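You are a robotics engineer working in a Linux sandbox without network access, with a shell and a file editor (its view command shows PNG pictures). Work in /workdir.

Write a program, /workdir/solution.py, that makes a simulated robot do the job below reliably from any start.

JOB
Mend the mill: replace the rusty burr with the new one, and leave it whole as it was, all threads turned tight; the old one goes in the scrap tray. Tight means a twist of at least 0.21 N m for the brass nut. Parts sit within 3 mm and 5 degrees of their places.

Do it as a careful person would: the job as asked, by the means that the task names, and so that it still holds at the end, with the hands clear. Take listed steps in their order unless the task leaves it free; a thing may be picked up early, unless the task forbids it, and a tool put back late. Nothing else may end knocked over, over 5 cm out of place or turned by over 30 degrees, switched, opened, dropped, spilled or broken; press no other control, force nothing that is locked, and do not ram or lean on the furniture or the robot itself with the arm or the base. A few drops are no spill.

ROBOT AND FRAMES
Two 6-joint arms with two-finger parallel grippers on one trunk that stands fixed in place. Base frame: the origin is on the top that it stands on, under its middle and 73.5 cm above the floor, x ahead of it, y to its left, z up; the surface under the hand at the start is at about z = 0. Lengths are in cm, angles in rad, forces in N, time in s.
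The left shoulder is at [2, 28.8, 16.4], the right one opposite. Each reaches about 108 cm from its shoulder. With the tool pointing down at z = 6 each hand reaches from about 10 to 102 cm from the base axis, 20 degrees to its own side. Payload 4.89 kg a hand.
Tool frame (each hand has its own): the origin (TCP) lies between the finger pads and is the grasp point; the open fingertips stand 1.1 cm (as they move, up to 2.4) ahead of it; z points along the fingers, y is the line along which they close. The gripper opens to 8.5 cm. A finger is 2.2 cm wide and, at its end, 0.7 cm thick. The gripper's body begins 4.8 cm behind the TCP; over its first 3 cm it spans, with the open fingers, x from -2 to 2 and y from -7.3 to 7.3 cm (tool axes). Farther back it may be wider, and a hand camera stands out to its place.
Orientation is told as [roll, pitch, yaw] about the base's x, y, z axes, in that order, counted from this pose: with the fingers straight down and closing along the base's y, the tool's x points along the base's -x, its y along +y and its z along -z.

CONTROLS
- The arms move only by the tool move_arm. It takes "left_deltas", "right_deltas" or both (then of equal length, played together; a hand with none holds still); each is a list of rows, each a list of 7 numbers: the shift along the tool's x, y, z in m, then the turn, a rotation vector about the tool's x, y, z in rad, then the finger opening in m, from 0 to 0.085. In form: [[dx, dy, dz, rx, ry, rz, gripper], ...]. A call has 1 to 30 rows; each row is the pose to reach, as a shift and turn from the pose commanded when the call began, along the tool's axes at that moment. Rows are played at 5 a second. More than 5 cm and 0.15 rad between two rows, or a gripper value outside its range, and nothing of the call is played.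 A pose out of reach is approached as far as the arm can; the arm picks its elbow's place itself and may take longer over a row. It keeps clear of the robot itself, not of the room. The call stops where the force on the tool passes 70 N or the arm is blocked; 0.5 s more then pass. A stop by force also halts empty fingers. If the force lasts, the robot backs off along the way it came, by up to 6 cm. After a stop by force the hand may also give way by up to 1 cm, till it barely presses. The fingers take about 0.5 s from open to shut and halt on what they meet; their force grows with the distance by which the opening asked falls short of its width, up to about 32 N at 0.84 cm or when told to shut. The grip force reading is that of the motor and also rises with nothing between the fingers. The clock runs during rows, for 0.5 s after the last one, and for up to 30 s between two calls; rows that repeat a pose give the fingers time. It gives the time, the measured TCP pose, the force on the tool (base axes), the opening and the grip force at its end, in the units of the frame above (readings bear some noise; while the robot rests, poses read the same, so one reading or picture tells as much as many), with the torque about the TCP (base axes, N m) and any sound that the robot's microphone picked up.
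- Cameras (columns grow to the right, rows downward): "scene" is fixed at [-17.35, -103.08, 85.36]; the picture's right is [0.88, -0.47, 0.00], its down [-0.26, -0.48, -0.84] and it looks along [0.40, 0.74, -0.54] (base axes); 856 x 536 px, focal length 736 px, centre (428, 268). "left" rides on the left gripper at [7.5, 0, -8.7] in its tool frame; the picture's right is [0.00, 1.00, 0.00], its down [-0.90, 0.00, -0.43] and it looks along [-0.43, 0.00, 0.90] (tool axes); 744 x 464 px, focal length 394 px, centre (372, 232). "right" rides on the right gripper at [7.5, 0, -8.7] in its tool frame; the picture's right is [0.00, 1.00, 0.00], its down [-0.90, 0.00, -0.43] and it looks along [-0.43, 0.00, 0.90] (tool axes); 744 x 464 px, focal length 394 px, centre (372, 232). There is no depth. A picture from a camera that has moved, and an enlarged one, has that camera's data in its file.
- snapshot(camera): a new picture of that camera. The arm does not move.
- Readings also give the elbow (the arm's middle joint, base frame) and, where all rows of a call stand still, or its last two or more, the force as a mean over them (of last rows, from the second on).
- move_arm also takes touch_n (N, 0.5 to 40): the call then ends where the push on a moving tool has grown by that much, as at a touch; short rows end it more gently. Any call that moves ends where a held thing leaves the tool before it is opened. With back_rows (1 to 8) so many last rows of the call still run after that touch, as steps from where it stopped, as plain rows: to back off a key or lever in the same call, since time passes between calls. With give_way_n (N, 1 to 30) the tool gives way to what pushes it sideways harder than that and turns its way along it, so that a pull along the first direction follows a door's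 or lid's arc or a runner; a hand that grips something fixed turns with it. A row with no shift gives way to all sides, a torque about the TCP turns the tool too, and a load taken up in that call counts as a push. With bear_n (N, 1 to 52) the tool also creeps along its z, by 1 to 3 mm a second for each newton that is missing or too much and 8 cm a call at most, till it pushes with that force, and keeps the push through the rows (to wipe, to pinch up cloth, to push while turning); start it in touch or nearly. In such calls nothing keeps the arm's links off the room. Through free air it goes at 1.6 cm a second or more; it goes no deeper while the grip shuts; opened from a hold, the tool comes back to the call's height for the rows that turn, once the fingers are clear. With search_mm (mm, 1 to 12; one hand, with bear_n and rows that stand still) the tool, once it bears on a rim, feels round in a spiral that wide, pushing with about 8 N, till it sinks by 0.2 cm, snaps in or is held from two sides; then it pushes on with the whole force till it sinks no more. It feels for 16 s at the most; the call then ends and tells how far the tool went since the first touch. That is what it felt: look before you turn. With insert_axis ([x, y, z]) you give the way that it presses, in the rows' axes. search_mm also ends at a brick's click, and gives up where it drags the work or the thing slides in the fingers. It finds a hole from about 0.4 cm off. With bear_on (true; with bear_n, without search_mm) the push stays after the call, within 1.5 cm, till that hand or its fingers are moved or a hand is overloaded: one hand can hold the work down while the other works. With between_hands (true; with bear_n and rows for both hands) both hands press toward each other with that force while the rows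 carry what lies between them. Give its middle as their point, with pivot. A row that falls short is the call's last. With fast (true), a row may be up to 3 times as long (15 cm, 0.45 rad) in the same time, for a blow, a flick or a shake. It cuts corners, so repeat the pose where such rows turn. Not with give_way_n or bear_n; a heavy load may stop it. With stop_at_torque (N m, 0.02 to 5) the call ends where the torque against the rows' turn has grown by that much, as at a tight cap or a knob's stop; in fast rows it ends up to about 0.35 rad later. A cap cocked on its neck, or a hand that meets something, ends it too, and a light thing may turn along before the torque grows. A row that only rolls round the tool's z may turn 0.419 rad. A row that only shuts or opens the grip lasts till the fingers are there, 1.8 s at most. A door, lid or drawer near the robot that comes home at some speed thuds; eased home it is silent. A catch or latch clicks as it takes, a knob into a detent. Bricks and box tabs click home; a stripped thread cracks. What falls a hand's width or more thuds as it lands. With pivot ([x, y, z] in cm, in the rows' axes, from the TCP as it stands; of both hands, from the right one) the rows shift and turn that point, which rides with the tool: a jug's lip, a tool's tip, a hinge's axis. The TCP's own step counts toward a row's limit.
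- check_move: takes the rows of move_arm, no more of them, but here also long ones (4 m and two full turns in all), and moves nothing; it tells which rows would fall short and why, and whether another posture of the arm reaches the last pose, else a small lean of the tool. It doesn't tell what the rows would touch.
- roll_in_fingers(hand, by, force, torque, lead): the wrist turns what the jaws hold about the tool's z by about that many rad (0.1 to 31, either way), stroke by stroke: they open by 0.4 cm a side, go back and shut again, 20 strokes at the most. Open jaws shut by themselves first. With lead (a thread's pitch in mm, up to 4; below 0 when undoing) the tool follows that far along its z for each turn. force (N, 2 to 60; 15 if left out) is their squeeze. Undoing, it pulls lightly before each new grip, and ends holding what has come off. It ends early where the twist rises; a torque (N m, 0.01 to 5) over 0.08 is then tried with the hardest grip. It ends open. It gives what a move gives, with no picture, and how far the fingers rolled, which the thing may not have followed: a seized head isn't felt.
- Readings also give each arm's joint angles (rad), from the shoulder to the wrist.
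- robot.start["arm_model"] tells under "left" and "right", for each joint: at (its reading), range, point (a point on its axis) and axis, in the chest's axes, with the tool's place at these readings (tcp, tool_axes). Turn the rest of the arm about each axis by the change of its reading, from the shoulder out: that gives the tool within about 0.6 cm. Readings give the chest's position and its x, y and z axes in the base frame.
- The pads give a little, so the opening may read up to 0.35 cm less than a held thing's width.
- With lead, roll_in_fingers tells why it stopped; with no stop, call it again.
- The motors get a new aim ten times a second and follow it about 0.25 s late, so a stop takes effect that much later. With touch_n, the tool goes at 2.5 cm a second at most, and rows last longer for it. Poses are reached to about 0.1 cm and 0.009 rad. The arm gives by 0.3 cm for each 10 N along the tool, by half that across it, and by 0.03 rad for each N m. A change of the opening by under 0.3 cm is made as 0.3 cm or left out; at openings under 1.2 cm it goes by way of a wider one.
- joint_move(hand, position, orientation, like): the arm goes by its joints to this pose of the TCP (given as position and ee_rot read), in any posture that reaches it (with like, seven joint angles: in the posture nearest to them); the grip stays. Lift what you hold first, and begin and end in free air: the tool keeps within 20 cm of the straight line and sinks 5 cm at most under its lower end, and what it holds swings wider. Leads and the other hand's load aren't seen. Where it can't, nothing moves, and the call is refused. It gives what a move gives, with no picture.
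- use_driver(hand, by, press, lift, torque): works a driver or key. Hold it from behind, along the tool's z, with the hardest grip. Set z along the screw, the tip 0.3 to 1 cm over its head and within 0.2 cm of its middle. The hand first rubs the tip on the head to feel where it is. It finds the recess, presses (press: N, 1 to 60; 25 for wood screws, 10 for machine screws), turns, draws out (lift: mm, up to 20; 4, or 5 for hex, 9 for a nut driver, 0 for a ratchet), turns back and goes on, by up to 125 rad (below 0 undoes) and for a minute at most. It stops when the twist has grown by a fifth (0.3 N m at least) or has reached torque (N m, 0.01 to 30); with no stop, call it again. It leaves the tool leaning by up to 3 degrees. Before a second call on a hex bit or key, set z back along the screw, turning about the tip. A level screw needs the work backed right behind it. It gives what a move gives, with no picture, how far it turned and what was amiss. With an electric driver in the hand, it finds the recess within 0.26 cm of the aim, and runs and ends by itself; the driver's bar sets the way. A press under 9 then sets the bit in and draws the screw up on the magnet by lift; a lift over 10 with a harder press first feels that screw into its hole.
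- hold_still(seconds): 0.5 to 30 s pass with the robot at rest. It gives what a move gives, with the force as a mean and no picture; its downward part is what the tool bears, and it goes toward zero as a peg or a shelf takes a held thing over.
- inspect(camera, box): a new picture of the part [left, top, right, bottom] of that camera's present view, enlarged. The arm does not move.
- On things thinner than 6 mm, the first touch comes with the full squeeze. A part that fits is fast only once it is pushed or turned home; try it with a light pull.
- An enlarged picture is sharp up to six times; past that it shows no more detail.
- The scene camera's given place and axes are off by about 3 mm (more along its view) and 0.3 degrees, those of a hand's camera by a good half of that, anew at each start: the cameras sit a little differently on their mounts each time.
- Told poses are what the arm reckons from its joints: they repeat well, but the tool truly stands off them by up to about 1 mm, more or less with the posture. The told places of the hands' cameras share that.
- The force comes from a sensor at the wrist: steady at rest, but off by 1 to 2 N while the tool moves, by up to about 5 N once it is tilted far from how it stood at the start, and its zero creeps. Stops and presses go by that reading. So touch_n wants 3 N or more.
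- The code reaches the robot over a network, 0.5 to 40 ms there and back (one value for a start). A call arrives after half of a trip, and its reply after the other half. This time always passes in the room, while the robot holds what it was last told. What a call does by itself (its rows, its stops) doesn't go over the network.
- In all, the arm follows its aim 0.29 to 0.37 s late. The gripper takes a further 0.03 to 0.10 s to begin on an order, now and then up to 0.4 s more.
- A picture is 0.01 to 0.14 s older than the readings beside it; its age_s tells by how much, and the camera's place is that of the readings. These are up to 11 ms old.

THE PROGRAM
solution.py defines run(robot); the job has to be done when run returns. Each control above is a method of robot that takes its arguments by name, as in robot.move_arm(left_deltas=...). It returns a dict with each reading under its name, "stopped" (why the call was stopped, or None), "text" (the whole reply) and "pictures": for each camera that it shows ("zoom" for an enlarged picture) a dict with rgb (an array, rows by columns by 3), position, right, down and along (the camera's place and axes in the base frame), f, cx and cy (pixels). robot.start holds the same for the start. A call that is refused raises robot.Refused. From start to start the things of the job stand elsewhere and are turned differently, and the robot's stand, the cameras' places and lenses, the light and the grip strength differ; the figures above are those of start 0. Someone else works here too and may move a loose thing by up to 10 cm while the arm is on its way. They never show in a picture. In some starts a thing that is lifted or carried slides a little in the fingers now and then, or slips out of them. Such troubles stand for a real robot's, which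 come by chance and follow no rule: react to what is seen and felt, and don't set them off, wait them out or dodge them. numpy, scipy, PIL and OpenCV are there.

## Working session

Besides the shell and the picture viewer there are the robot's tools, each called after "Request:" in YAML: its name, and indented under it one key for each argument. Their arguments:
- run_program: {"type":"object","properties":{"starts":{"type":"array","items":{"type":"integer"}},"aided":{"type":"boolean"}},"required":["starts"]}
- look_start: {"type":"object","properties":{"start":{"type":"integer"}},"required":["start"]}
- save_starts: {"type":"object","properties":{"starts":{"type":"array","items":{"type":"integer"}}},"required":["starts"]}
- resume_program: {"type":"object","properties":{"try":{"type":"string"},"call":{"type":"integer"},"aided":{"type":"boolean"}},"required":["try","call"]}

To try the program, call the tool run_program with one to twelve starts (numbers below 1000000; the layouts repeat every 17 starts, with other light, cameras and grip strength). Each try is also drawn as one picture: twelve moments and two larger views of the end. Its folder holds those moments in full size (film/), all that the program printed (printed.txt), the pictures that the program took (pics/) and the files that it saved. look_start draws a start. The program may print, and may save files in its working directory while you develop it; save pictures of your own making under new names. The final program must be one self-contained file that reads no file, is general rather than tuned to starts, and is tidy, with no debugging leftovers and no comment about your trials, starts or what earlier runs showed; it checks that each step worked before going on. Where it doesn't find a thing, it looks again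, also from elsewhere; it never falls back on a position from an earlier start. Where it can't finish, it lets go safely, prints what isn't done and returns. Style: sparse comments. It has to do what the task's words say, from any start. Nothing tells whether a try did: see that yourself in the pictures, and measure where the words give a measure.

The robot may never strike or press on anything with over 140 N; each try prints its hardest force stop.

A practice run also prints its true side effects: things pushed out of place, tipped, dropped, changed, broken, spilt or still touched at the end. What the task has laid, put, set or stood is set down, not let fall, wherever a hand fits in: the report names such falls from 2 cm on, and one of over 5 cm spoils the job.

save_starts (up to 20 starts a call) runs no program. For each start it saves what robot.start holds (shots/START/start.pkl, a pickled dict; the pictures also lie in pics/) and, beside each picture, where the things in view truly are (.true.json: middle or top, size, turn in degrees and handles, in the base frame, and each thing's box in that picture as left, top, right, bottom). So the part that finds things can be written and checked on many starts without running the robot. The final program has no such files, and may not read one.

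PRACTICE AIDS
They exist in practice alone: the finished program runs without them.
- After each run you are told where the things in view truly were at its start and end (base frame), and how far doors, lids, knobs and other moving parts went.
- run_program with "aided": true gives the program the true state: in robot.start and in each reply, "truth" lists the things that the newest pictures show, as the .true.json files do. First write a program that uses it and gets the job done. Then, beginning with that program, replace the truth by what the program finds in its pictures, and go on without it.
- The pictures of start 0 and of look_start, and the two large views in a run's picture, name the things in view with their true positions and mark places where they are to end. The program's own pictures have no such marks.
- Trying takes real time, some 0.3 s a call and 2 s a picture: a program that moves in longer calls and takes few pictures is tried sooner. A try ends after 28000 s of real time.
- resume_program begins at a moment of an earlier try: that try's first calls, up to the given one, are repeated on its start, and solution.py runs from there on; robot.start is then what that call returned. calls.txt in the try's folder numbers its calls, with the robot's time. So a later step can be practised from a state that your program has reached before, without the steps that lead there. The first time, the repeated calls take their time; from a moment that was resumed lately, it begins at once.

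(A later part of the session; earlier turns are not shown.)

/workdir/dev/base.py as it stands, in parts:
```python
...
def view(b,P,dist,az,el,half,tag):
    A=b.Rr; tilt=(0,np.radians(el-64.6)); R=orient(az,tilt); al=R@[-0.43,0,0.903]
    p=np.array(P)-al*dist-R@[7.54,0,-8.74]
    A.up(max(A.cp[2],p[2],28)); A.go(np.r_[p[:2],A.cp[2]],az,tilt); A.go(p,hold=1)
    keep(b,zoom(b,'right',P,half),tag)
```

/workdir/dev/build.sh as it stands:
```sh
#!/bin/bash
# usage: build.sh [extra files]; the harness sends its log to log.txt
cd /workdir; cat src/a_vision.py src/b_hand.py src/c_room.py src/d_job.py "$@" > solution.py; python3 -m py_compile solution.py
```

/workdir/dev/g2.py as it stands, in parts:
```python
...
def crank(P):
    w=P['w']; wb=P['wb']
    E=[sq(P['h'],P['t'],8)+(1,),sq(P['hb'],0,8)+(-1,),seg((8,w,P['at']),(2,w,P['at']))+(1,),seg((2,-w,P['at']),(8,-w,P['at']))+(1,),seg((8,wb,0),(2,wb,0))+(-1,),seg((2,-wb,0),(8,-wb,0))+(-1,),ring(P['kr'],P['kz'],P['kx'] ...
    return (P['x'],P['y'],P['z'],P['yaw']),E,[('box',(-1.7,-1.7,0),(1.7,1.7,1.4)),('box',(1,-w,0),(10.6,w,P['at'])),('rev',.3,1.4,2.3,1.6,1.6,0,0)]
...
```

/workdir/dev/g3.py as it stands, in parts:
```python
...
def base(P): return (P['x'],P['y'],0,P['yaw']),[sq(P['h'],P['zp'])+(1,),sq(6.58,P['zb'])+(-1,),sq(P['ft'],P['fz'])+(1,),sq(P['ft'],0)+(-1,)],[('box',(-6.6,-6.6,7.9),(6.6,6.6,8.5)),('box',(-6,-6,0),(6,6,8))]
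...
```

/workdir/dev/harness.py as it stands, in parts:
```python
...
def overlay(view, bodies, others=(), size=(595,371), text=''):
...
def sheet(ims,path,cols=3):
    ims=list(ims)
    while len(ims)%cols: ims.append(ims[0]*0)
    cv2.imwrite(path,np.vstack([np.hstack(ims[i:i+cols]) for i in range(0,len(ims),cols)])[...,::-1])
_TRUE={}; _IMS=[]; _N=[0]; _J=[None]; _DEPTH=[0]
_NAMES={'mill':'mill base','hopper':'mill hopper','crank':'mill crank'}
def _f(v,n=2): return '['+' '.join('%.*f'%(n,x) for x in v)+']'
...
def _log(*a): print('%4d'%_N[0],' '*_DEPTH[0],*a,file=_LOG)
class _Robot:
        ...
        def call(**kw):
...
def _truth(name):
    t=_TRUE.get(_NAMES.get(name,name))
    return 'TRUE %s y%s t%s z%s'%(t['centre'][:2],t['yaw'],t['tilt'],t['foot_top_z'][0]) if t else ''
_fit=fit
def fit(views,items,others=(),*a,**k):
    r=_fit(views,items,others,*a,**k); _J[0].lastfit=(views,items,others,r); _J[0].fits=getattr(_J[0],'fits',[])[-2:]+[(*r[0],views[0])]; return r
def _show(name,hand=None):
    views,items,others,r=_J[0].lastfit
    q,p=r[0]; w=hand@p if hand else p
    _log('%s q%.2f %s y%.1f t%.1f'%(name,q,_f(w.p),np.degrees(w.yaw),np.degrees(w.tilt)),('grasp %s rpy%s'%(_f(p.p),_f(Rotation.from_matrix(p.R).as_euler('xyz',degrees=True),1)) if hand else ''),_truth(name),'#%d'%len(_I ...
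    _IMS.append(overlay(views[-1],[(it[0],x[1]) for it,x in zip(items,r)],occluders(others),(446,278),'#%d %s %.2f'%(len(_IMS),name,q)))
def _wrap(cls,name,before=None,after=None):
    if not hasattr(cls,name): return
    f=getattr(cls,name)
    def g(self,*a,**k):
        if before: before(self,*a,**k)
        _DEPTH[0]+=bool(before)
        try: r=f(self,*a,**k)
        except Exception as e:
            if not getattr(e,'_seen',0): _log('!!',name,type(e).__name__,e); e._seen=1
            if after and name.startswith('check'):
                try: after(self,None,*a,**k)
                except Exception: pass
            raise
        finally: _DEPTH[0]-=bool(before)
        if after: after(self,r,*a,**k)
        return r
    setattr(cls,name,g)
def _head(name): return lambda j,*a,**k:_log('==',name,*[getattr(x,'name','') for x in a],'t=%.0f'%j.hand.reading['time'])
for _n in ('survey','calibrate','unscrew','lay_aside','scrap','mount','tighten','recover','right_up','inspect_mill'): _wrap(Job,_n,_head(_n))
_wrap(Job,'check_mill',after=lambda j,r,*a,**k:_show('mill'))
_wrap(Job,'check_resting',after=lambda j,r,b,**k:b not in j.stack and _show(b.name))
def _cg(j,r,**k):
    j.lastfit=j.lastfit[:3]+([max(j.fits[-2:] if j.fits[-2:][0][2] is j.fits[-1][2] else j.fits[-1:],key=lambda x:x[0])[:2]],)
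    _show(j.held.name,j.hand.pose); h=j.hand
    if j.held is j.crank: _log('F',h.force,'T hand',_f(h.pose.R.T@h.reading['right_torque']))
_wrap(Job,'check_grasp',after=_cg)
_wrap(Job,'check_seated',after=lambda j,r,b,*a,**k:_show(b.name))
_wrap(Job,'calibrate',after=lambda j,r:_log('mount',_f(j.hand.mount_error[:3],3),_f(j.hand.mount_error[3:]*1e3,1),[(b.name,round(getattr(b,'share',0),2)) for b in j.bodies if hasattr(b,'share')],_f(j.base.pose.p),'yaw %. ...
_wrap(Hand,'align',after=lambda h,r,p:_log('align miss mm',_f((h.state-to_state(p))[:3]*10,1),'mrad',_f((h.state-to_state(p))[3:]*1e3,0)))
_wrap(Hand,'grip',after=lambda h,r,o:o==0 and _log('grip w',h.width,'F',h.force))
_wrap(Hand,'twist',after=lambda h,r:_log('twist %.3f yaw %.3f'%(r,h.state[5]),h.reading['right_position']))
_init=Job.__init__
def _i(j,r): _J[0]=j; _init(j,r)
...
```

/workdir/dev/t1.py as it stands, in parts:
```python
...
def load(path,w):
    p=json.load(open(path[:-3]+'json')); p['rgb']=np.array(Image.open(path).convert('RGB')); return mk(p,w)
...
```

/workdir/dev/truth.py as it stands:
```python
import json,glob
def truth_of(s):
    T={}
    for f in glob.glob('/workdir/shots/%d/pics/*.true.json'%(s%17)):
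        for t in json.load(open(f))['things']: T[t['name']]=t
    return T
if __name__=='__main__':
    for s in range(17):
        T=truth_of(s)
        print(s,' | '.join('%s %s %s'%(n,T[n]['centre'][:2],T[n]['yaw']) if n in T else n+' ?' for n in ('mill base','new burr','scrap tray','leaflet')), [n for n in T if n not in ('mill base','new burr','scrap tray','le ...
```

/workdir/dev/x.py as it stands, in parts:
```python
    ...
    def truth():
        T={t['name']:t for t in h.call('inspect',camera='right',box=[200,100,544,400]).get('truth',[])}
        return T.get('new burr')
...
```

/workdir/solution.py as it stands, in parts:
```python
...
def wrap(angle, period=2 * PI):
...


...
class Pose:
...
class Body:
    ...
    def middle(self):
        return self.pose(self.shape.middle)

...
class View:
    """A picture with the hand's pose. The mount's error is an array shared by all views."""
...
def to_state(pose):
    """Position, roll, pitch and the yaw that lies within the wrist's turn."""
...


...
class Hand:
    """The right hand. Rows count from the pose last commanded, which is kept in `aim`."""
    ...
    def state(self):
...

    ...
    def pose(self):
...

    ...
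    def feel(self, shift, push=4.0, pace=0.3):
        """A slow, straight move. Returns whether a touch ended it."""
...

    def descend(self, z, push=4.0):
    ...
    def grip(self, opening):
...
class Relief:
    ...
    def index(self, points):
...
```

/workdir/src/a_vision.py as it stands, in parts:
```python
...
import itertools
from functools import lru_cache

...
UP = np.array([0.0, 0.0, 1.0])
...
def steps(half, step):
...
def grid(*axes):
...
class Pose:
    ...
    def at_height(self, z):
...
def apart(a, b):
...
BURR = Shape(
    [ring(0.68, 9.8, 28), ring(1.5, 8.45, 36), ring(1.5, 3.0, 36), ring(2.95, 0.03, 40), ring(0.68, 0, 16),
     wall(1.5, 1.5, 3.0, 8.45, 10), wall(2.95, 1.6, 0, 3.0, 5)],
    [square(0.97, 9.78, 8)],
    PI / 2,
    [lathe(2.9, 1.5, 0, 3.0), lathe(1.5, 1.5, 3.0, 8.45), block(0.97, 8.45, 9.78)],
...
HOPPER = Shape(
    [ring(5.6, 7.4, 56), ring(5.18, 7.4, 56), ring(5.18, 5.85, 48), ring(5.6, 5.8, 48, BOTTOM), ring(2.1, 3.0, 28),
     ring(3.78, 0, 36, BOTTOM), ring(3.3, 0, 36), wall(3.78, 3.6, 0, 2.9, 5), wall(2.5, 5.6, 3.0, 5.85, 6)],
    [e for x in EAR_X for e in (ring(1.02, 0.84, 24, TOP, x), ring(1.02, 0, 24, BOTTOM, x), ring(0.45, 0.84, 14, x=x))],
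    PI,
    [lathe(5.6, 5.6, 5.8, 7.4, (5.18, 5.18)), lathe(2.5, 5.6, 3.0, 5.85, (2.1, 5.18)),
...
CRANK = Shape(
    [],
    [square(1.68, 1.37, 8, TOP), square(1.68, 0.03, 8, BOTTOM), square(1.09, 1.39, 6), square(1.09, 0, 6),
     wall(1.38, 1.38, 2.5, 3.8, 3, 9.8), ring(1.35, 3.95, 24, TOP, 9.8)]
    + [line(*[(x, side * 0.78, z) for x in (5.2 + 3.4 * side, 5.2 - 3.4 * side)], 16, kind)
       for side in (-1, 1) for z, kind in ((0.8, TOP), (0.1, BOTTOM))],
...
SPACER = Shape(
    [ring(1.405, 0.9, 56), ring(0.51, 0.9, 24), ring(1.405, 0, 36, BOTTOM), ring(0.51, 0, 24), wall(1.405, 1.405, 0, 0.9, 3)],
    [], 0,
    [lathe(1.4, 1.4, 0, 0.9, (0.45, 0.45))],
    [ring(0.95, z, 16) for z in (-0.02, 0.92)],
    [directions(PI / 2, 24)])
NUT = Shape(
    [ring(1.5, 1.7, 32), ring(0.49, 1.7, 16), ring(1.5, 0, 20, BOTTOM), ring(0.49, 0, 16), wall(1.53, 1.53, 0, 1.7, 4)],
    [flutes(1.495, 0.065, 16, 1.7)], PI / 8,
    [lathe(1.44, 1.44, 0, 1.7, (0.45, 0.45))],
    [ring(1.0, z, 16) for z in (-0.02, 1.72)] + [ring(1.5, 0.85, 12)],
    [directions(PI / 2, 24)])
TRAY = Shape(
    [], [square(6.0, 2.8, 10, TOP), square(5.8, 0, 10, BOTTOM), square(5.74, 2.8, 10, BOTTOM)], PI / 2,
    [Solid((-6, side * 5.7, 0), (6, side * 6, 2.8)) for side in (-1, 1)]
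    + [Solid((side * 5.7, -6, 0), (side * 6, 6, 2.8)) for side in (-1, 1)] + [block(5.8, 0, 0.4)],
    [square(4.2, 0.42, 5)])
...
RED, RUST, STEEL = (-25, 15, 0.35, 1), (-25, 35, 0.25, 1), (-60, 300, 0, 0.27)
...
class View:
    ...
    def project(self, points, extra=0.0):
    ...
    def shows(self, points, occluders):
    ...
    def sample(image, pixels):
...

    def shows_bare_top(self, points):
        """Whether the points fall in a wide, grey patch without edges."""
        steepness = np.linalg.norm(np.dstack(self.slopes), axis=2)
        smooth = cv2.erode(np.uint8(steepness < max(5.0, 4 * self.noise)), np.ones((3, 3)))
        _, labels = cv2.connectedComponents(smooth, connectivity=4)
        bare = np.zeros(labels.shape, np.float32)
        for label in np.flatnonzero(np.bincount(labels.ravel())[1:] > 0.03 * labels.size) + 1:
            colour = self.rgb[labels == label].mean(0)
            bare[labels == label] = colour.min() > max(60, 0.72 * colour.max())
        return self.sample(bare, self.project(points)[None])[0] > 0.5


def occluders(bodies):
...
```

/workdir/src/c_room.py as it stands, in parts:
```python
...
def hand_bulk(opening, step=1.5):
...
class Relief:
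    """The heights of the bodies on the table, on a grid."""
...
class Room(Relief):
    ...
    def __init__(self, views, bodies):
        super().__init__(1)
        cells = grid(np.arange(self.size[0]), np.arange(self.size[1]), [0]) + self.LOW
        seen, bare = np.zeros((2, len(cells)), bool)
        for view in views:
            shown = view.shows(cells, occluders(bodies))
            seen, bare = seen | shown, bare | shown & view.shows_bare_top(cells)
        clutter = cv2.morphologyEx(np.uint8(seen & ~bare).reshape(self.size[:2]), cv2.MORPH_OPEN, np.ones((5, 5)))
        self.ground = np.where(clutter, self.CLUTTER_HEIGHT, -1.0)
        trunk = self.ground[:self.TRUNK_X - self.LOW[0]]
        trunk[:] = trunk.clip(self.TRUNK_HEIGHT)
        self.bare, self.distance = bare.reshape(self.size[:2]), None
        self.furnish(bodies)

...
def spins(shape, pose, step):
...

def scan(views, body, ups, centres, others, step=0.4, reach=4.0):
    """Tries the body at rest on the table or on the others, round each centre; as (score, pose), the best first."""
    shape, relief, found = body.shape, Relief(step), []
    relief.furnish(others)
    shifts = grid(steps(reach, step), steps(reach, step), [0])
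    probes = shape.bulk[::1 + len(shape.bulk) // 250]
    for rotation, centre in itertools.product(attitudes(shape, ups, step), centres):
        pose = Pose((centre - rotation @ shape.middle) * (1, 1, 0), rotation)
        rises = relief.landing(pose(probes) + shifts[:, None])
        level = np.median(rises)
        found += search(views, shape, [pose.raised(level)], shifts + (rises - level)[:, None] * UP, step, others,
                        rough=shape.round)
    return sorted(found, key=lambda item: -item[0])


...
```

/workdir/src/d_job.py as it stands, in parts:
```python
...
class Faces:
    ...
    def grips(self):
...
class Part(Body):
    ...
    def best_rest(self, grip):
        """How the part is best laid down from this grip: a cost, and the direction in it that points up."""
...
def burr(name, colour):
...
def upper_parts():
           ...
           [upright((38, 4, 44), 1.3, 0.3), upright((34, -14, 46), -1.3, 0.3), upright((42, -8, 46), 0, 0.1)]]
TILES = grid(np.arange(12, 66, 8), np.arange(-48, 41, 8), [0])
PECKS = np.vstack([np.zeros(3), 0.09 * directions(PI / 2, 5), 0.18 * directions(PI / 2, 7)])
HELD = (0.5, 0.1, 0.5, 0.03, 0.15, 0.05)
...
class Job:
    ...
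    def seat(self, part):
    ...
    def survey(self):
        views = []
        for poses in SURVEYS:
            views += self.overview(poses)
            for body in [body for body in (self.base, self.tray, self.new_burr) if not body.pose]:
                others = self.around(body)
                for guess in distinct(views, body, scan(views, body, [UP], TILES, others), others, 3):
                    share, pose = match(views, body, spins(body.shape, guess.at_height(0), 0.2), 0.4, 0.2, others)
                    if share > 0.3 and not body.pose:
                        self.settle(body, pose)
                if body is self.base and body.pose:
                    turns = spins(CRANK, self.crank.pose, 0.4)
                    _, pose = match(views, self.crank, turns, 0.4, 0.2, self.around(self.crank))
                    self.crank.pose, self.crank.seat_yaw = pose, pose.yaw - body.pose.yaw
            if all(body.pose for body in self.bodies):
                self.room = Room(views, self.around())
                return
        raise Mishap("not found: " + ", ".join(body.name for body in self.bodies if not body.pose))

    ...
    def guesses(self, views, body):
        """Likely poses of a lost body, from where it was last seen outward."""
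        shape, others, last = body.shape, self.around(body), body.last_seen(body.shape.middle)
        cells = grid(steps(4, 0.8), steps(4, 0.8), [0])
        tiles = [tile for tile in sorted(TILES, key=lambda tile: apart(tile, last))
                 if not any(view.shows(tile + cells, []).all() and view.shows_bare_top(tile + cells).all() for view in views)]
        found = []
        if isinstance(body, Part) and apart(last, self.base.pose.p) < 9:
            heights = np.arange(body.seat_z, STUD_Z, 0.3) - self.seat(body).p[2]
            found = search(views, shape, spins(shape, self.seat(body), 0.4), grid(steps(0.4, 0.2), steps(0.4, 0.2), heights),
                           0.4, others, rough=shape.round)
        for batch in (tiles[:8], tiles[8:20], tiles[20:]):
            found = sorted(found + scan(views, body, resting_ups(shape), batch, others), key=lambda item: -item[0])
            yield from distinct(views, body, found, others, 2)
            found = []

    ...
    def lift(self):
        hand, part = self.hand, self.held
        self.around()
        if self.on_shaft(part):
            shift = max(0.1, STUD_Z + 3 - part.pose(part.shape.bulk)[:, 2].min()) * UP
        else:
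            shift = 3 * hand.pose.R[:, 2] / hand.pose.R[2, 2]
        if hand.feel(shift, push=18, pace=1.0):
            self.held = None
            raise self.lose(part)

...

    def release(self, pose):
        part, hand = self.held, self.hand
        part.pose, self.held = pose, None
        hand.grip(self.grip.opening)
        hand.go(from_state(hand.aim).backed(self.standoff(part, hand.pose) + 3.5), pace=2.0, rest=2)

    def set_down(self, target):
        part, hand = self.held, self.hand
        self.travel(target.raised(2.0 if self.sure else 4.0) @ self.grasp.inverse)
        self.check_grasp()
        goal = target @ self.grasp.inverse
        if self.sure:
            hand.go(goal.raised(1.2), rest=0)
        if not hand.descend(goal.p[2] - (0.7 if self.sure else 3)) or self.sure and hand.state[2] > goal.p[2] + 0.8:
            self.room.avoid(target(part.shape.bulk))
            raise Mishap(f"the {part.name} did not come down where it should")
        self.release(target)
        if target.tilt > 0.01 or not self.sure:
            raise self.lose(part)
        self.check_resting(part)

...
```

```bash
        self.room.furnish(self.around(part, self.base, *self.stack))
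        choice = self.best_place(self.seats(part), bias=1.5 * (part is self.nut))

        def goal(z):
            return self.seats(part)[choice].at_height(z) @ self.grasp.inverse

        def foot():
            return (hand.pose @ self.grasp).p[2]

        self.travel(goal(STUD_Z + 3))
        self.check_mill()
        if not self.check_grasp():
            raise Mishap(f"the {part.name} has shifted in the fingers")
        if part.entry_z < STUD_Z:
            hand.align(goal(STUD_Z + 1), 0.1)
            if hand.descend(goal(part.entry_z + 0.6).p[2]):
                raise Mishap(f"the {part.name} met something")
        for peck in PECKS:
            hand.align(goal(part.entry_z + 0.6).shifted(peck))
            hand.descend(goal(part.seat_z - 0.5).p[2], 6)
            if foot() < part.entry_z - 0.3:
                break
            hand.feel(0.6 * UP, push=10)
        if part is self.new_burr and foot() > part.seat_z + 0.2:
            hand.descend(goal(part.seat_z - 0.5).p[2], 16)
        if foot() > part.seat_z + (1.1 if part is self.nut else 0.3):
            raise Mishap(f"the {part.name} does not go home")
        self.stack.append(part)
        if part is self.nut:
            part.rise = foot() - part.seat_z
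            self.drive_nut()
        self.release(self.seat(part))
        self.check_resting(part)
        if part is self.new_burr:
            self.crank.seat_yaw = part.seat_yaw + wrap(part.pose.yaw - self.seat(part).yaw, PI / 2)

    # ---- the nut

    def regrip_nut(self, yaw):
        hand = self.hand
        hand.grip(self.grip.opening)
        hand.spin(yaw)
        hand.align(upright(self.seat(self.nut).p + self.grip.pose.p, yaw), 0.07)
        self.pinch(self.nut)

    def unscrew(self):
        """Turns the nut by strokes until a light pull lifts it."""
        hand, middle = self.hand, arm_yaw(self.base.pose.p)
        for _ in range(11):
            self.regrip_nut(middle - STROKE / 2)
            hand.go(from_state(hand.aim).raised(0.2), rest=0)
            start = hand.aim[5]
            hand.spin(middle + STROKE / 2, stop_at_torque=0.3 if self.nut.rise else 1.0)
            self.nut.rise = min(self.nut.rise + NUT_LEAD * (hand.aim[5] - start), 0.9)
            if not hand.feel(0.8 * UP, pace=0.15):
                return
        raise Mishap("the nut does not come off")

    def drive_nut(self):
        """One stroke. Returns whether the nut came tight."""
        hand, start, last = self.hand, self.hand.aim[5], arm_yaw(self.base.pose.p) - STROKE / 2
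        hand.go(from_state(hand.aim).raised(-0.08), rest=0)
        twist = 0.0
        while hand.aim[5] > last + 0.01 and twist < NUT_TORQUE:
            stopped = hand.spin(max(last, hand.aim[5] - STROKE / 2), pace=0.1, stop_at_torque=0.12)
            for _ in range(10 * (stopped or hand.reading["right_torque"][2] > 0.12)):
                twist = hand.twist()
                if twist >= NUT_TORQUE or hand.aim[5] < last - 0.15:
                    break
                hand.spin(hand.aim[5] - np.clip(0.8 * (NUT_TORQUE - twist), 0.05, 0.12))
        self.nut.rise = max(0.0, self.nut.rise - NUT_LEAD * (start - hand.aim[5]))
        return twist >= NUT_TORQUE

    def tighten(self, nut):
        self.approach(nut)
        for _ in range(10):
            self.regrip_nut(arm_yaw(self.base.pose.p) + STROKE / 2)
            if self.drive_nut():
                break
        else:
            raise Mishap("the nut does not come tight")
        self.held, self.grasp = nut, self.grip.pose.inverse
        self.release(self.seat(nut))
        if nut.rise > 0.3:
            return self.take(nut)
        self.check_resting(nut)
        self.tight = True

    # ---- the order of work

    def next_step(self):
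        loose = [body for body in self.bodies if isinstance(body, Part) and body not in self.stack]
        coming = self.wanted[len(self.stack):][:1] if self.stack == self.wanted[:len(self.stack)] else None
        lost = [body for body in self.bodies if not body.pose]
        if not self.room:
            return self.survey,
        if not self.calibrated:
            return self.calibrate,
        if lost:
            return self.find, lost[0]
        if self.held:
            return self.lay_aside, self.held
        strays = [part for part in loose if self.on_mill(part) and [part] != coming]
        if strays or coming is None:
            part = (strays or self.stack)[-1]
            return self.scrap if part is self.old_burr else self.take, part
        if not self.scrapped:
            return self.scrap, self.old_burr
        if coming:
            return self.mount, coming[0]
        if not self.tight:
            return self.tighten, self.nut

    def recover(self):
        """Frees the hand after a mishap."""
        hand = self.hand
        hand.call("hold_still", seconds=1.0)
        self.around()
        if self.held and (self.held in self.stack or hand.width < self.grip.width / 2):
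            self.lose(self.held)
            self.held = None
        if self.held:
            self.lift()
        else:
            hand.grip(max(hand.opening, hand.width + 1.2))
            if hand.aim[2] < 27:
                hand.feel(6 * hand.pose.R[:, 2], push=15, pace=1.0)
        if not all(body.pose for body in self.bodies):
            hand.go(from_state(hand.aim).at_height(max(hand.aim[2], 33 if self.held else 28)))

    def work(self):
        park_left(self.robot)
        tries, shaken = {}, False
        while True:
            try:
                if shaken:
                    shaken = False
                    self.recover()
                step = self.next_step()
                if not step:
                    return
                self.tries = tries[step] = tries.get(step, 0) + 1
                if self.tries > MAX_TRIES:
                    raise Unfinished("a step keeps failing")
                step[0](*step[1:])
            except Mishap:
                shaken = True


def run(robot):
    Job(robot).work()
E
rm src/c_job.py
sed -i 's#src/a_vision.py src/b_hand.py src/c_job.py#src/a_vision.py src/b_hand.py src/c_room.py src/d_job.py#' dev/build.sh; dev/build.sh && wc -l solution.py
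```

```text
1458 solution.py
```

```bash
cd /workdir && python3 - <<'E'
p='src/d_job.py'; s=open(p).read()
s=s.replace('''        if hand.feel(shift, push=18, pace=1.0):
            self.held = None
''','''        start = hand.aim[2]
        if hand.feel(shift, push=18, pace=1.0):
            hand.descend(start, 10)
            self.held = None
''')
s=s.replace('''    def release(self, pose):
        part, hand = self.held, self.hand
        part.pose, self.held = pose, None
''','''    def release(self, part, pose):
        hand, part.pose, self.held = self.hand, pose, None
''')
s=s.replace("self.release(target)","self.release(part, target)").replace("self.release(self.seat(part))","self.release(part, self.seat(part))")
s=s.replace('''        self.held, self.grasp = nut, self.grip.pose.inverse
        self.release(self.seat(nut))''','''        self.release(nut, self.seat(nut))''')
open(p,'w').write(s)
h=open('dev/harness.py').read()
h=h[:h.index('_fit=fit')]+'''_fit=fit
_FITS=[]
def fit(views,items,others=(),*a,**k):
    r=_fit(views,items,others,*a,**k); _FITS.append((views,items,[(o.shape.solids,o.pose) for o in others],r)); del _FITS[:-12]; return r
def _show(name,hand=None,pick=-1):
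    views,items,others,r=_FITS[pick]
    q,p=r[0]; w=hand@p if hand else p
    _log('%s q%.2f %s y%.1f t%.1f'%(name,q,_f(w(items[0][0].middle) if w.tilt>.2 else w.p),np.degrees(w.yaw),np.degrees(w.tilt)),('grasp %s rpy%s'%(_f(p.p),_f(Rotation.from_matrix(p.R).as_euler('xyz',degrees=True),1)) if hand else ''),_truth(name),'#%d'%len(_IMS))
    _IMS.append(overlay(views[-1],[(it[0],x[1]) for it,x in zip(items,r)],others,(446,278),'#%d %s %.2f'%(len(_IMS),name,q)))
def _wrap(cls,name,before=None,after=None,always=False):
    if not hasattr(cls,name): return
    f=getattr(cls,name)
    def g(self,*a,**k):
        if before: before(self,*a,**k)
        if always: _FITS.clear()
        try: r=f(self,*a,**k)
        except Exception as e:
            if always and _FITS and not getattr(e,'_seen',0):
                try: after(self,None,*a,**k)
                except Exception: pass
            if not getattr(e,'_seen',0): _log('!!',name,type(e).__name__,e); e._seen=1
            raise
        if after: after(self,r,*a,**k)
        return r
    setattr(cls,name,g)
def _head(name): return lambda j,*a,**k:_log('==',name,*[getattr(x,'name','') for x in a],'t=%.0f'%j.hand.reading['time'],'try %d'%j.tries if j.tries>1 else '')
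for _n in ('survey','calibrate','take','lay_aside','scrap','mount','tighten','recover','find','finish'): _wrap(Job,_n,_head(_n))
_wrap(Job,'check_mill',after=lambda j,r,*a,**k:_show('mill'),always=True)
_wrap(Job,'check_resting',after=lambda j,r,b,**k:_show(b.name),always=True)
def _best(): return int(np.argmax([f[3][0][0] for f in _FITS]))
_wrap(Job,'check_grasp',after=lambda j,r,**k:_show(j.held.name,j.hand.pose,_best()),always=True)
def _plain(v): return dict(rgb=v.rgb.astype(np.uint8),f=v.f,cx=v.centre[0]+.5,cy=v.centre[1]+.5,p=v.hand.p,R=v.hand.R,w=v.opening,err=v.mount_error.copy())
_vi=View.__init__
def _vinit(v,picture,hand,opening,e): _vi(v,picture,hand,opening,e); v.opening=opening
View.__init__=_vinit
_LAST=[None]
def _lr(j,r,*a,**k): _LAST[0]=r
_wrap(Job,'look_round',after=_lr)
def _dump(j,kind,views,body,**more):
    P=lambda p:p and (p.p,p.R)
    _pickle.dump(dict(views=[_plain(v) for v in views],name=body.name,last=P(body.last_seen),bodies={b.name:P(b.pose) for b in j.bodies},stack=[b.name for b in j.stack],seat_yaw={b.name:b.seat_yaw for b in j.bodies[2:]},truth=_TRUE.get(_NAMES.get(body.name,body.name)),**more),open('%s_%d.pkl'%(kind,_N[0]),'wb'))
_wrap(Job,'guesses',before=lambda j,views,b:_dump(j,'wide',views,b))
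def _cf(j,r,b,g):
    _log('guess',_f(g(b.shape.middle),1),'t%.0f'%np.degrees(g.tilt),'->','ok' if r else 'no','cpu %.0f'%_time.process_time())
    _dump(j,'close',_LAST[0],b,guess=(g.p,g.R))
    if _FITS: _show(b.name,None,_best() if not r else next(i for i,f in enumerate(_FITS) if f[3][0][1] is r))
_wrap(Job,'confirm',after=_cf,always=True)
_wrap(Job,'choose_grip',after=lambda j,g,b:g.plain or _log('spare grip',_f(g.pose.p),'w',g.width,'tilt in part %.0f world %.0f'%(np.degrees(g.pose.tilt),np.degrees((b.pose@g.pose).tilt)),'rest',b.best_rest(g)))
_wrap(Job,'calibrate',after=lambda j,r:_log('mount',_f(j.hand.mount_error[:3],3),_f(j.hand.mount_error[3:]*1e3,1),_f([x[0] for x in [f for f in _FITS if len(f[3])>1][-1][3]]),_f(j.base.pose.p),'yaw %.1f crank %.1f'%(np.degrees(j.base.pose.yaw),np.degrees(j.crank.pose.yaw)),_truth('mill')))
_wrap(Hand,'align',after=lambda h,r,p,*a:_log('align miss mm',_f((h.state-to_state(p))[:3]*10,1),'mrad',_f((h.state-to_state(p))[3:]*1e3,0)))
_wrap(Hand,'grip',after=lambda h,r,o:o==0 and _log('grip w',h.width,'F',h.force))
_wrap(Hand,'twist',after=lambda h,r:_log('twist %.3f yaw %.3f'%(r,h.state[5]),h.reading['right_position'],'rise %.2f'%_J[0].nut.rise,(h.call('inspect',camera='right',box=[300,200,444,290]) and _truth('brass nut')) if _TRUE else ''))
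for _n in ('set_down','approach','lift','travel','unscrew','pinch','best_place','work'): _wrap(Job,_n)
_ns=Job.next_step
def _next(j):
    r,hr=j.robot,j.hand.robot; j.robot=j.hand.robot=None
    rd=j.hand.reading; j.hand.reading={k:v for k,v in rd.items() if k.startswith(('right_','time'))}
    import io
    class Pk(_pickle.Pickler):
        def persistent_id(s,o):
            for n in ('BASE','BURR','HOPPER','CRANK','SPACER','NUT','TRAY'):
                if o is globals()[n]: return n
            if isinstance(o,type) and globals().get(o.__name__) is o: return o.__name__
    try:
        d=j.room and j.room.distance
        if j.room: j.room.distance=None
        with open('state_%d.pk'%_N[0],'wb') as f: Pk(f).dump(j.__dict__)
    except Exception as e: _log('nopickle',e)
    if j.room: j.room.distance=d
    j.robot,j.hand.robot,j.hand.reading=r,hr,rd
    return _ns(j)
Job.next_step=_next
RESUME=None
_init=Job.__init__
def _i(j,r):
    _J[0]=j
    if not RESUME: return _init(j,r)
    class Un(_pickle.Unpickler):
        def persistent_load(s,n): return globals()[n]
    r.start['pictures']=r._r.snapshot(camera='right')['pictures']; _init(j,r)
    j.__dict__.update(Un(open('/workdir/runs/%s/state_%d.pk'%RESUME,'rb')).load()); j.robot=j.hand.robot=r; _N[0]=RESUME[1]+1
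    globals()['park_left']=lambda r:None
Job.__init__=_i
_run=run
def run(robot):
    t=_time.time()
    try: _run(_Robot(robot))
    except Exception: _log('CRASH',_tb.format_exc()[-900:].replace('\\n',' / '))
    j=_J[0]
    _log('end; tight %s t=%.0f real %.0f s, cpu %.0f s'%(j.tight,j.hand.reading['time'],_time.time()-t,_time.process_time()))
    for k in range(0,len(_IMS),16): sheet(_IMS[k:k+16],'fits%d.jpg'%(k//16),4)
'''
open('dev/harness.py','w').write(h)
E
dev/build.sh; wc -l src/*.py
cat > dev/t3.py <<'E'
import pickle,json,time,sys
exec(open('solution.py').read().split('# ================= dev')[0]); exec(open('dev/truth.py').read().split('if __name__')[0])
class R: pass
for s in [0, 1, 2, 3, 4, 5, 7, 10, 12, 13, 14, 15]:
    err=np.zeros(6)
    V=[View(p,Pose(hp,hR),w,err) for p,hp,hR,w in pickle.load(open('runs/015_start%d/survey.pkl'%s,'rb'))][:3]
    Hand.__init__=lambda h,r:None
    j=Job(None); j.overview=lambda p:V
    t=time.time()
    try: j.survey()
    except Mishap as e: print(e)
    T=truth_of(s)
    print(s,'t%.1f'%(time.time()-t),*['%s %s %.0f'%(n[:9],np.round(b.middle[:2]-T[n]['centre'][:2],1),np.degrees(wrap(b.pose.yaw-np.radians(T[n]['yaw']),b.shape.period))) for b,n in ((j.base,'mill base'),(j.crank,'mill crank'),(j.tray,'scrap tray'),(j.new_burr,'new burr')) if b.pose and n in T])
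E
python3 dev/t3.py
```

```text
  482 src/a_vision.py
  186 src/b_hand.py
  160 src/c_room.py
  630 src/d_job.py
 1458 total
0 t39.5 mill base [-0.4  0.3] -0 mill cran [-0.3  0.3] 0 new burr [-0.4  0.3] 1
1 t37.6 mill base [ 0.4 -0.1] -1 mill cran [ 0.4 -0.3] -2 scrap tra [0.1 0.2] -1 new burr [ 0.3 -0.1] 1
2 t29.2 mill base [ 0.1 -0. ] 1 mill cran [ 0.1 -0. ] -0 new burr [0.  0.1] 1
3 t22.2 mill base [-0.1  0.2] -0 mill cran [-0.3  0.1] -1 scrap tra [-0.5  0.4] -0 new burr [-0.3  0.1] 1
4 t28.9 mill base [-0.1  0.3] -0 mill cran [-0.1  0.1] -0 scrap tra [-0.1  0.2] -0 new burr [-0.2  0.1] -2
5 t19.9 mill base [ 0.1 -0. ] -0 mill cran [ 0.1 -0. ] 0 scrap tra [0.  0.1] 0 new burr [ 0.1 -0.1] 0
7 t33.6 mill base [-0.2 -0.2] -0 mill cran [-0.2 -0.1] 0 scrap tra [-0.3  0.1] -0 new burr [-0.2 -0.1] 0
10 t38.1 mill base [-0.1 -0.1] -0 mill cran [-0.1 -0.1] 0 scrap tra [-0.2  0.1] -0 new burr [-0.1 -0.1] 1
12 t38.4 mill base [-0.4 -0.1] -0 mill cran [-0.5 -0.2] -1 scrap tra [-0.7  0.1] -0 new burr [-0.4 -0.1] -6
13 t38.8 mill base [-0.3  0.2] 0 mill cran [-0.2  0.1] 1 scrap tra [-0.4  0.3] -5 new burr [-0.2  0.2] 1
14 t37.5 mill base [0.1 0.4] 0 mill cran [-0.   0.3] 0 scrap tra [0. 0.] -0 new burr [0.1 0.1] -4
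15 t30.5 mill base [0. 0.] -0 mill cran [-0.1  0. ] 1 new burr [-0.  0.] 1
```

```bash
cd /workdir && python3 - <<'E'
p='src/a_vision.py'; s=open(p).read()
s=s.replace("from functools import lru_cache","from functools import cached_property, lru_cache")
s=s.replace('''    def shows_bare_top(self, points):
        """Whether the points fall in a wide, grey patch without edges."""
''','''    @cached_property
    def bare(self):
        """The wide, grey patches without edges."""
''')
s=s.replace('''        return self.sample(bare, self.project(points)[None])[0] > 0.5
''','''        return bare

    def shows_bare_top(self, points, occluders=()):
        return self.shows(points, occluders) & (self.sample(self.bare, self.project(points)[None])[0] > 0.5)
''')
open(p,'w').write(s)
p='src/c_room.py'; s=open(p).read()
s=s.replace('''            shown = view.shows(cells, occluders(bodies))
            seen, bare = seen | shown, bare | shown & view.shows_bare_top(cells)
''','''            seen |= view.shows(cells, occluders(bodies))
            bare |= view.shows_bare_top(cells, occluders(bodies))
''')
s=s.replace('''def scan(views, body, ups, centres, others, step=0.4, reach=4.0):
    """Tries the body at rest on the table or on the others, round each centre; as (score, pose), the best first."""
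    shape, relief, found = body.shape, Relief(step), []
''','''def busy_tiles(views):
    """The middles of the 8 cm squares of the table that are in view and not all bare."""
    cells = grid(steps(4, 0.8), steps(4, 0.8), [0])
    return [tile for tile in grid(np.arange(12, 66, 8), np.arange(-48, 41, 8), [0])
            if any(view.shows(tile[None], []) for view in views)
            and not np.any([view.shows_bare_top(tile + cells) for view in views], axis=0).all()]


def scan(views, body, ups, centres, others, reach=4.0):
    """Tries the body at rest on the table or on the others, round each centre; as (score, pose), the best first."""
    shape, found = body.shape, []
    step = 0.4 if shape.extent < 8 else 0.7
    relief = Relief(step)
''')
open(p,'w').write(s)
p='src/d_job.py'; s=open(p).read()
s=s.replace("TILES = grid(np.arange(12, 66, 8), np.arange(-48, 41, 8), [0])\n","")
s=s.replace("scan(views, body, [UP], TILES, others)","scan(views, body, [UP], busy_tiles(views), others)")
s=s.replace("spins(body.shape, guess.at_height(0), 0.2), 0.4, 0.2, others)","spins(body.shape, guess.at_height(0), 0.2), 0.8, 0.2, others)")
s=s.replace('''        cells = grid(steps(4, 0.8), steps(4, 0.8), [0])
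        tiles = [tile for tile in sorted(TILES, key=lambda tile: apart(tile, last))
                 if not any(view.shows(tile + cells, []).all() and view.shows_bare_top(tile + cells).all() for view in views)]
        found = []
''','''        tiles, found = sorted(busy_tiles(views), key=lambda tile: apart(tile, last)), []
''')
open(p,'w').write(s)
E
dev/build.sh; python3 dev/t3.py; python3 - <<'E'
exec(open('/workdir/solution.py').read())
print([ (n,round(globals()[n].extent,1),len(globals()[n].bulk),len(globals()[n].fine)) for n in 'BASE BURR HOPPER CRANK SPACER NUT TRAY'.split()], len(hand_bulk(4.8)),len(hand_bulk(4.8,.4)),len(hand_bulk(4.8,4.)))
import time
for p in [burr('b',STEEL)]+upper_parts():
    t=time.time(); g=[g for f in p.faces for g in f.grips()]; print(p.name,len(g),round(time.time()-t,2),end=' '); t=time.time(); [p.best_rest(x) for x in g[:500]]; print(round((time.time()-t)/500*len(g),1), [round(p.best_rest(x)[0],1) for x in p.grips])
E
```

```text
0 t8.4 mill base [-0.4  0.3] -0 mill cran [-0.3  0.3] 0 new burr [-0.4  0.3] 1
1 t7.9 mill base [ 0.4 -0.1] -0 mill cran [ 0.4 -0.3] -2 scrap tra [0.1 0.2] -1 new burr [ 0.3 -0.1] 1
2 t5.0 mill base [ 0.1 -0. ] 1 mill cran [ 0.1 -0. ] -0 new burr [0.  0.1] 1
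3 t5.2 mill base [-0.1  0.1] -0 mill cran [-0.3  0.1] -1 scrap tra [-0.4  0.4] -0 new burr [-0.3  0.1] 1
4 t5.7 mill base [-0.1  0.3] -1 mill cran [-0.1  0.1] -0 scrap tra [-0.   0.2] 0 new burr [-0.2  0.1] -2
5 t5.6 mill base [ 0.1 -0. ] -0 mill cran [ 0.1 -0. ] 0 scrap tra [0.  0.1] 0 new burr [ 0.1 -0.1] 0
7 t5.6 mill base [-0.2 -0.2] -0 mill cran [-0.2 -0.1] 0 scrap tra [-0.3  0.1] -0 new burr [-0.2 -0.1] 0
10 t5.0 mill base [-0.1 -0.1] -0 mill cran [-0.1 -0.1] 0 scrap tra [-0.2  0.1] -0 new burr [-0.1 -0.1] 1
12 t6.7 mill base [-0.3 -1. ] -0 mill cran [-0.4 -0.6] -1 scrap tra [-0.7  0. ] 0 new burr [-0.4 -0.1] -6
13 t8.5 mill base [-0.3  0.2] 0 mill cran [-0.2  0.1] 1 scrap tra [-0.3 -0.1] -1 new burr [-0.2  0.2] 1
14 t9.3 mill base [0.1 0.4] 0 mill cran [-0.   0.3] 0 scrap tra [0. 0.] -0 new burr [0.1 0.1] -4
15 t10.7 mill base [0. 0.] -0 mill cran [-0.1  0. ] 1 new burr [-0.  0.] 1
[('BASE', np.float64(15.4), 7420, 78384), ('BURR', np.float64(5.8), 540, 5424), ('HOPPER', np.float64(6.8), 960, 7708), ('CRANK', np.float64(6.9), 440, 3170), ('SPACER', np.float64(1.5), 72, 420), ('NUT', np.float64(1.7), 96, 864), ('TRAY', np.float64(8.6), 1560, 11355)] 498 3102 147
b 16440 0.11 0.9 [np.float64(0.0), np.float64(0.0), np.float64(0.0), np.float64(0.0), np.float64(0.0), np.float64(0.0), np.float64(0.0), np.float64(0.0)]
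hopper 14550 0.14 0.9 [np.float64(0.0), np.float64(0.0), np.float64(0.0), np.float64(0.0)]
crank 7852 0.1 0.4 [np.float64(0.0), np.float64(0.0)]
spacer 12048 0.09 0.5 [np.float64(0.0), np.float64(0.0), np.float64(0.0), np.float64(0.0), np.float64(0.0), np.float64(0.0), np.float64(0.0), np.float64(0.0)]
brass nut 14640 0.11 0.6 [np.float64(0.0), np.float64(0.0), np.float64(0.0), np.float64(0.0), np.float64(0.0), np.float64(0.0), np.float64(0.0), np.float64(0.0)]
```

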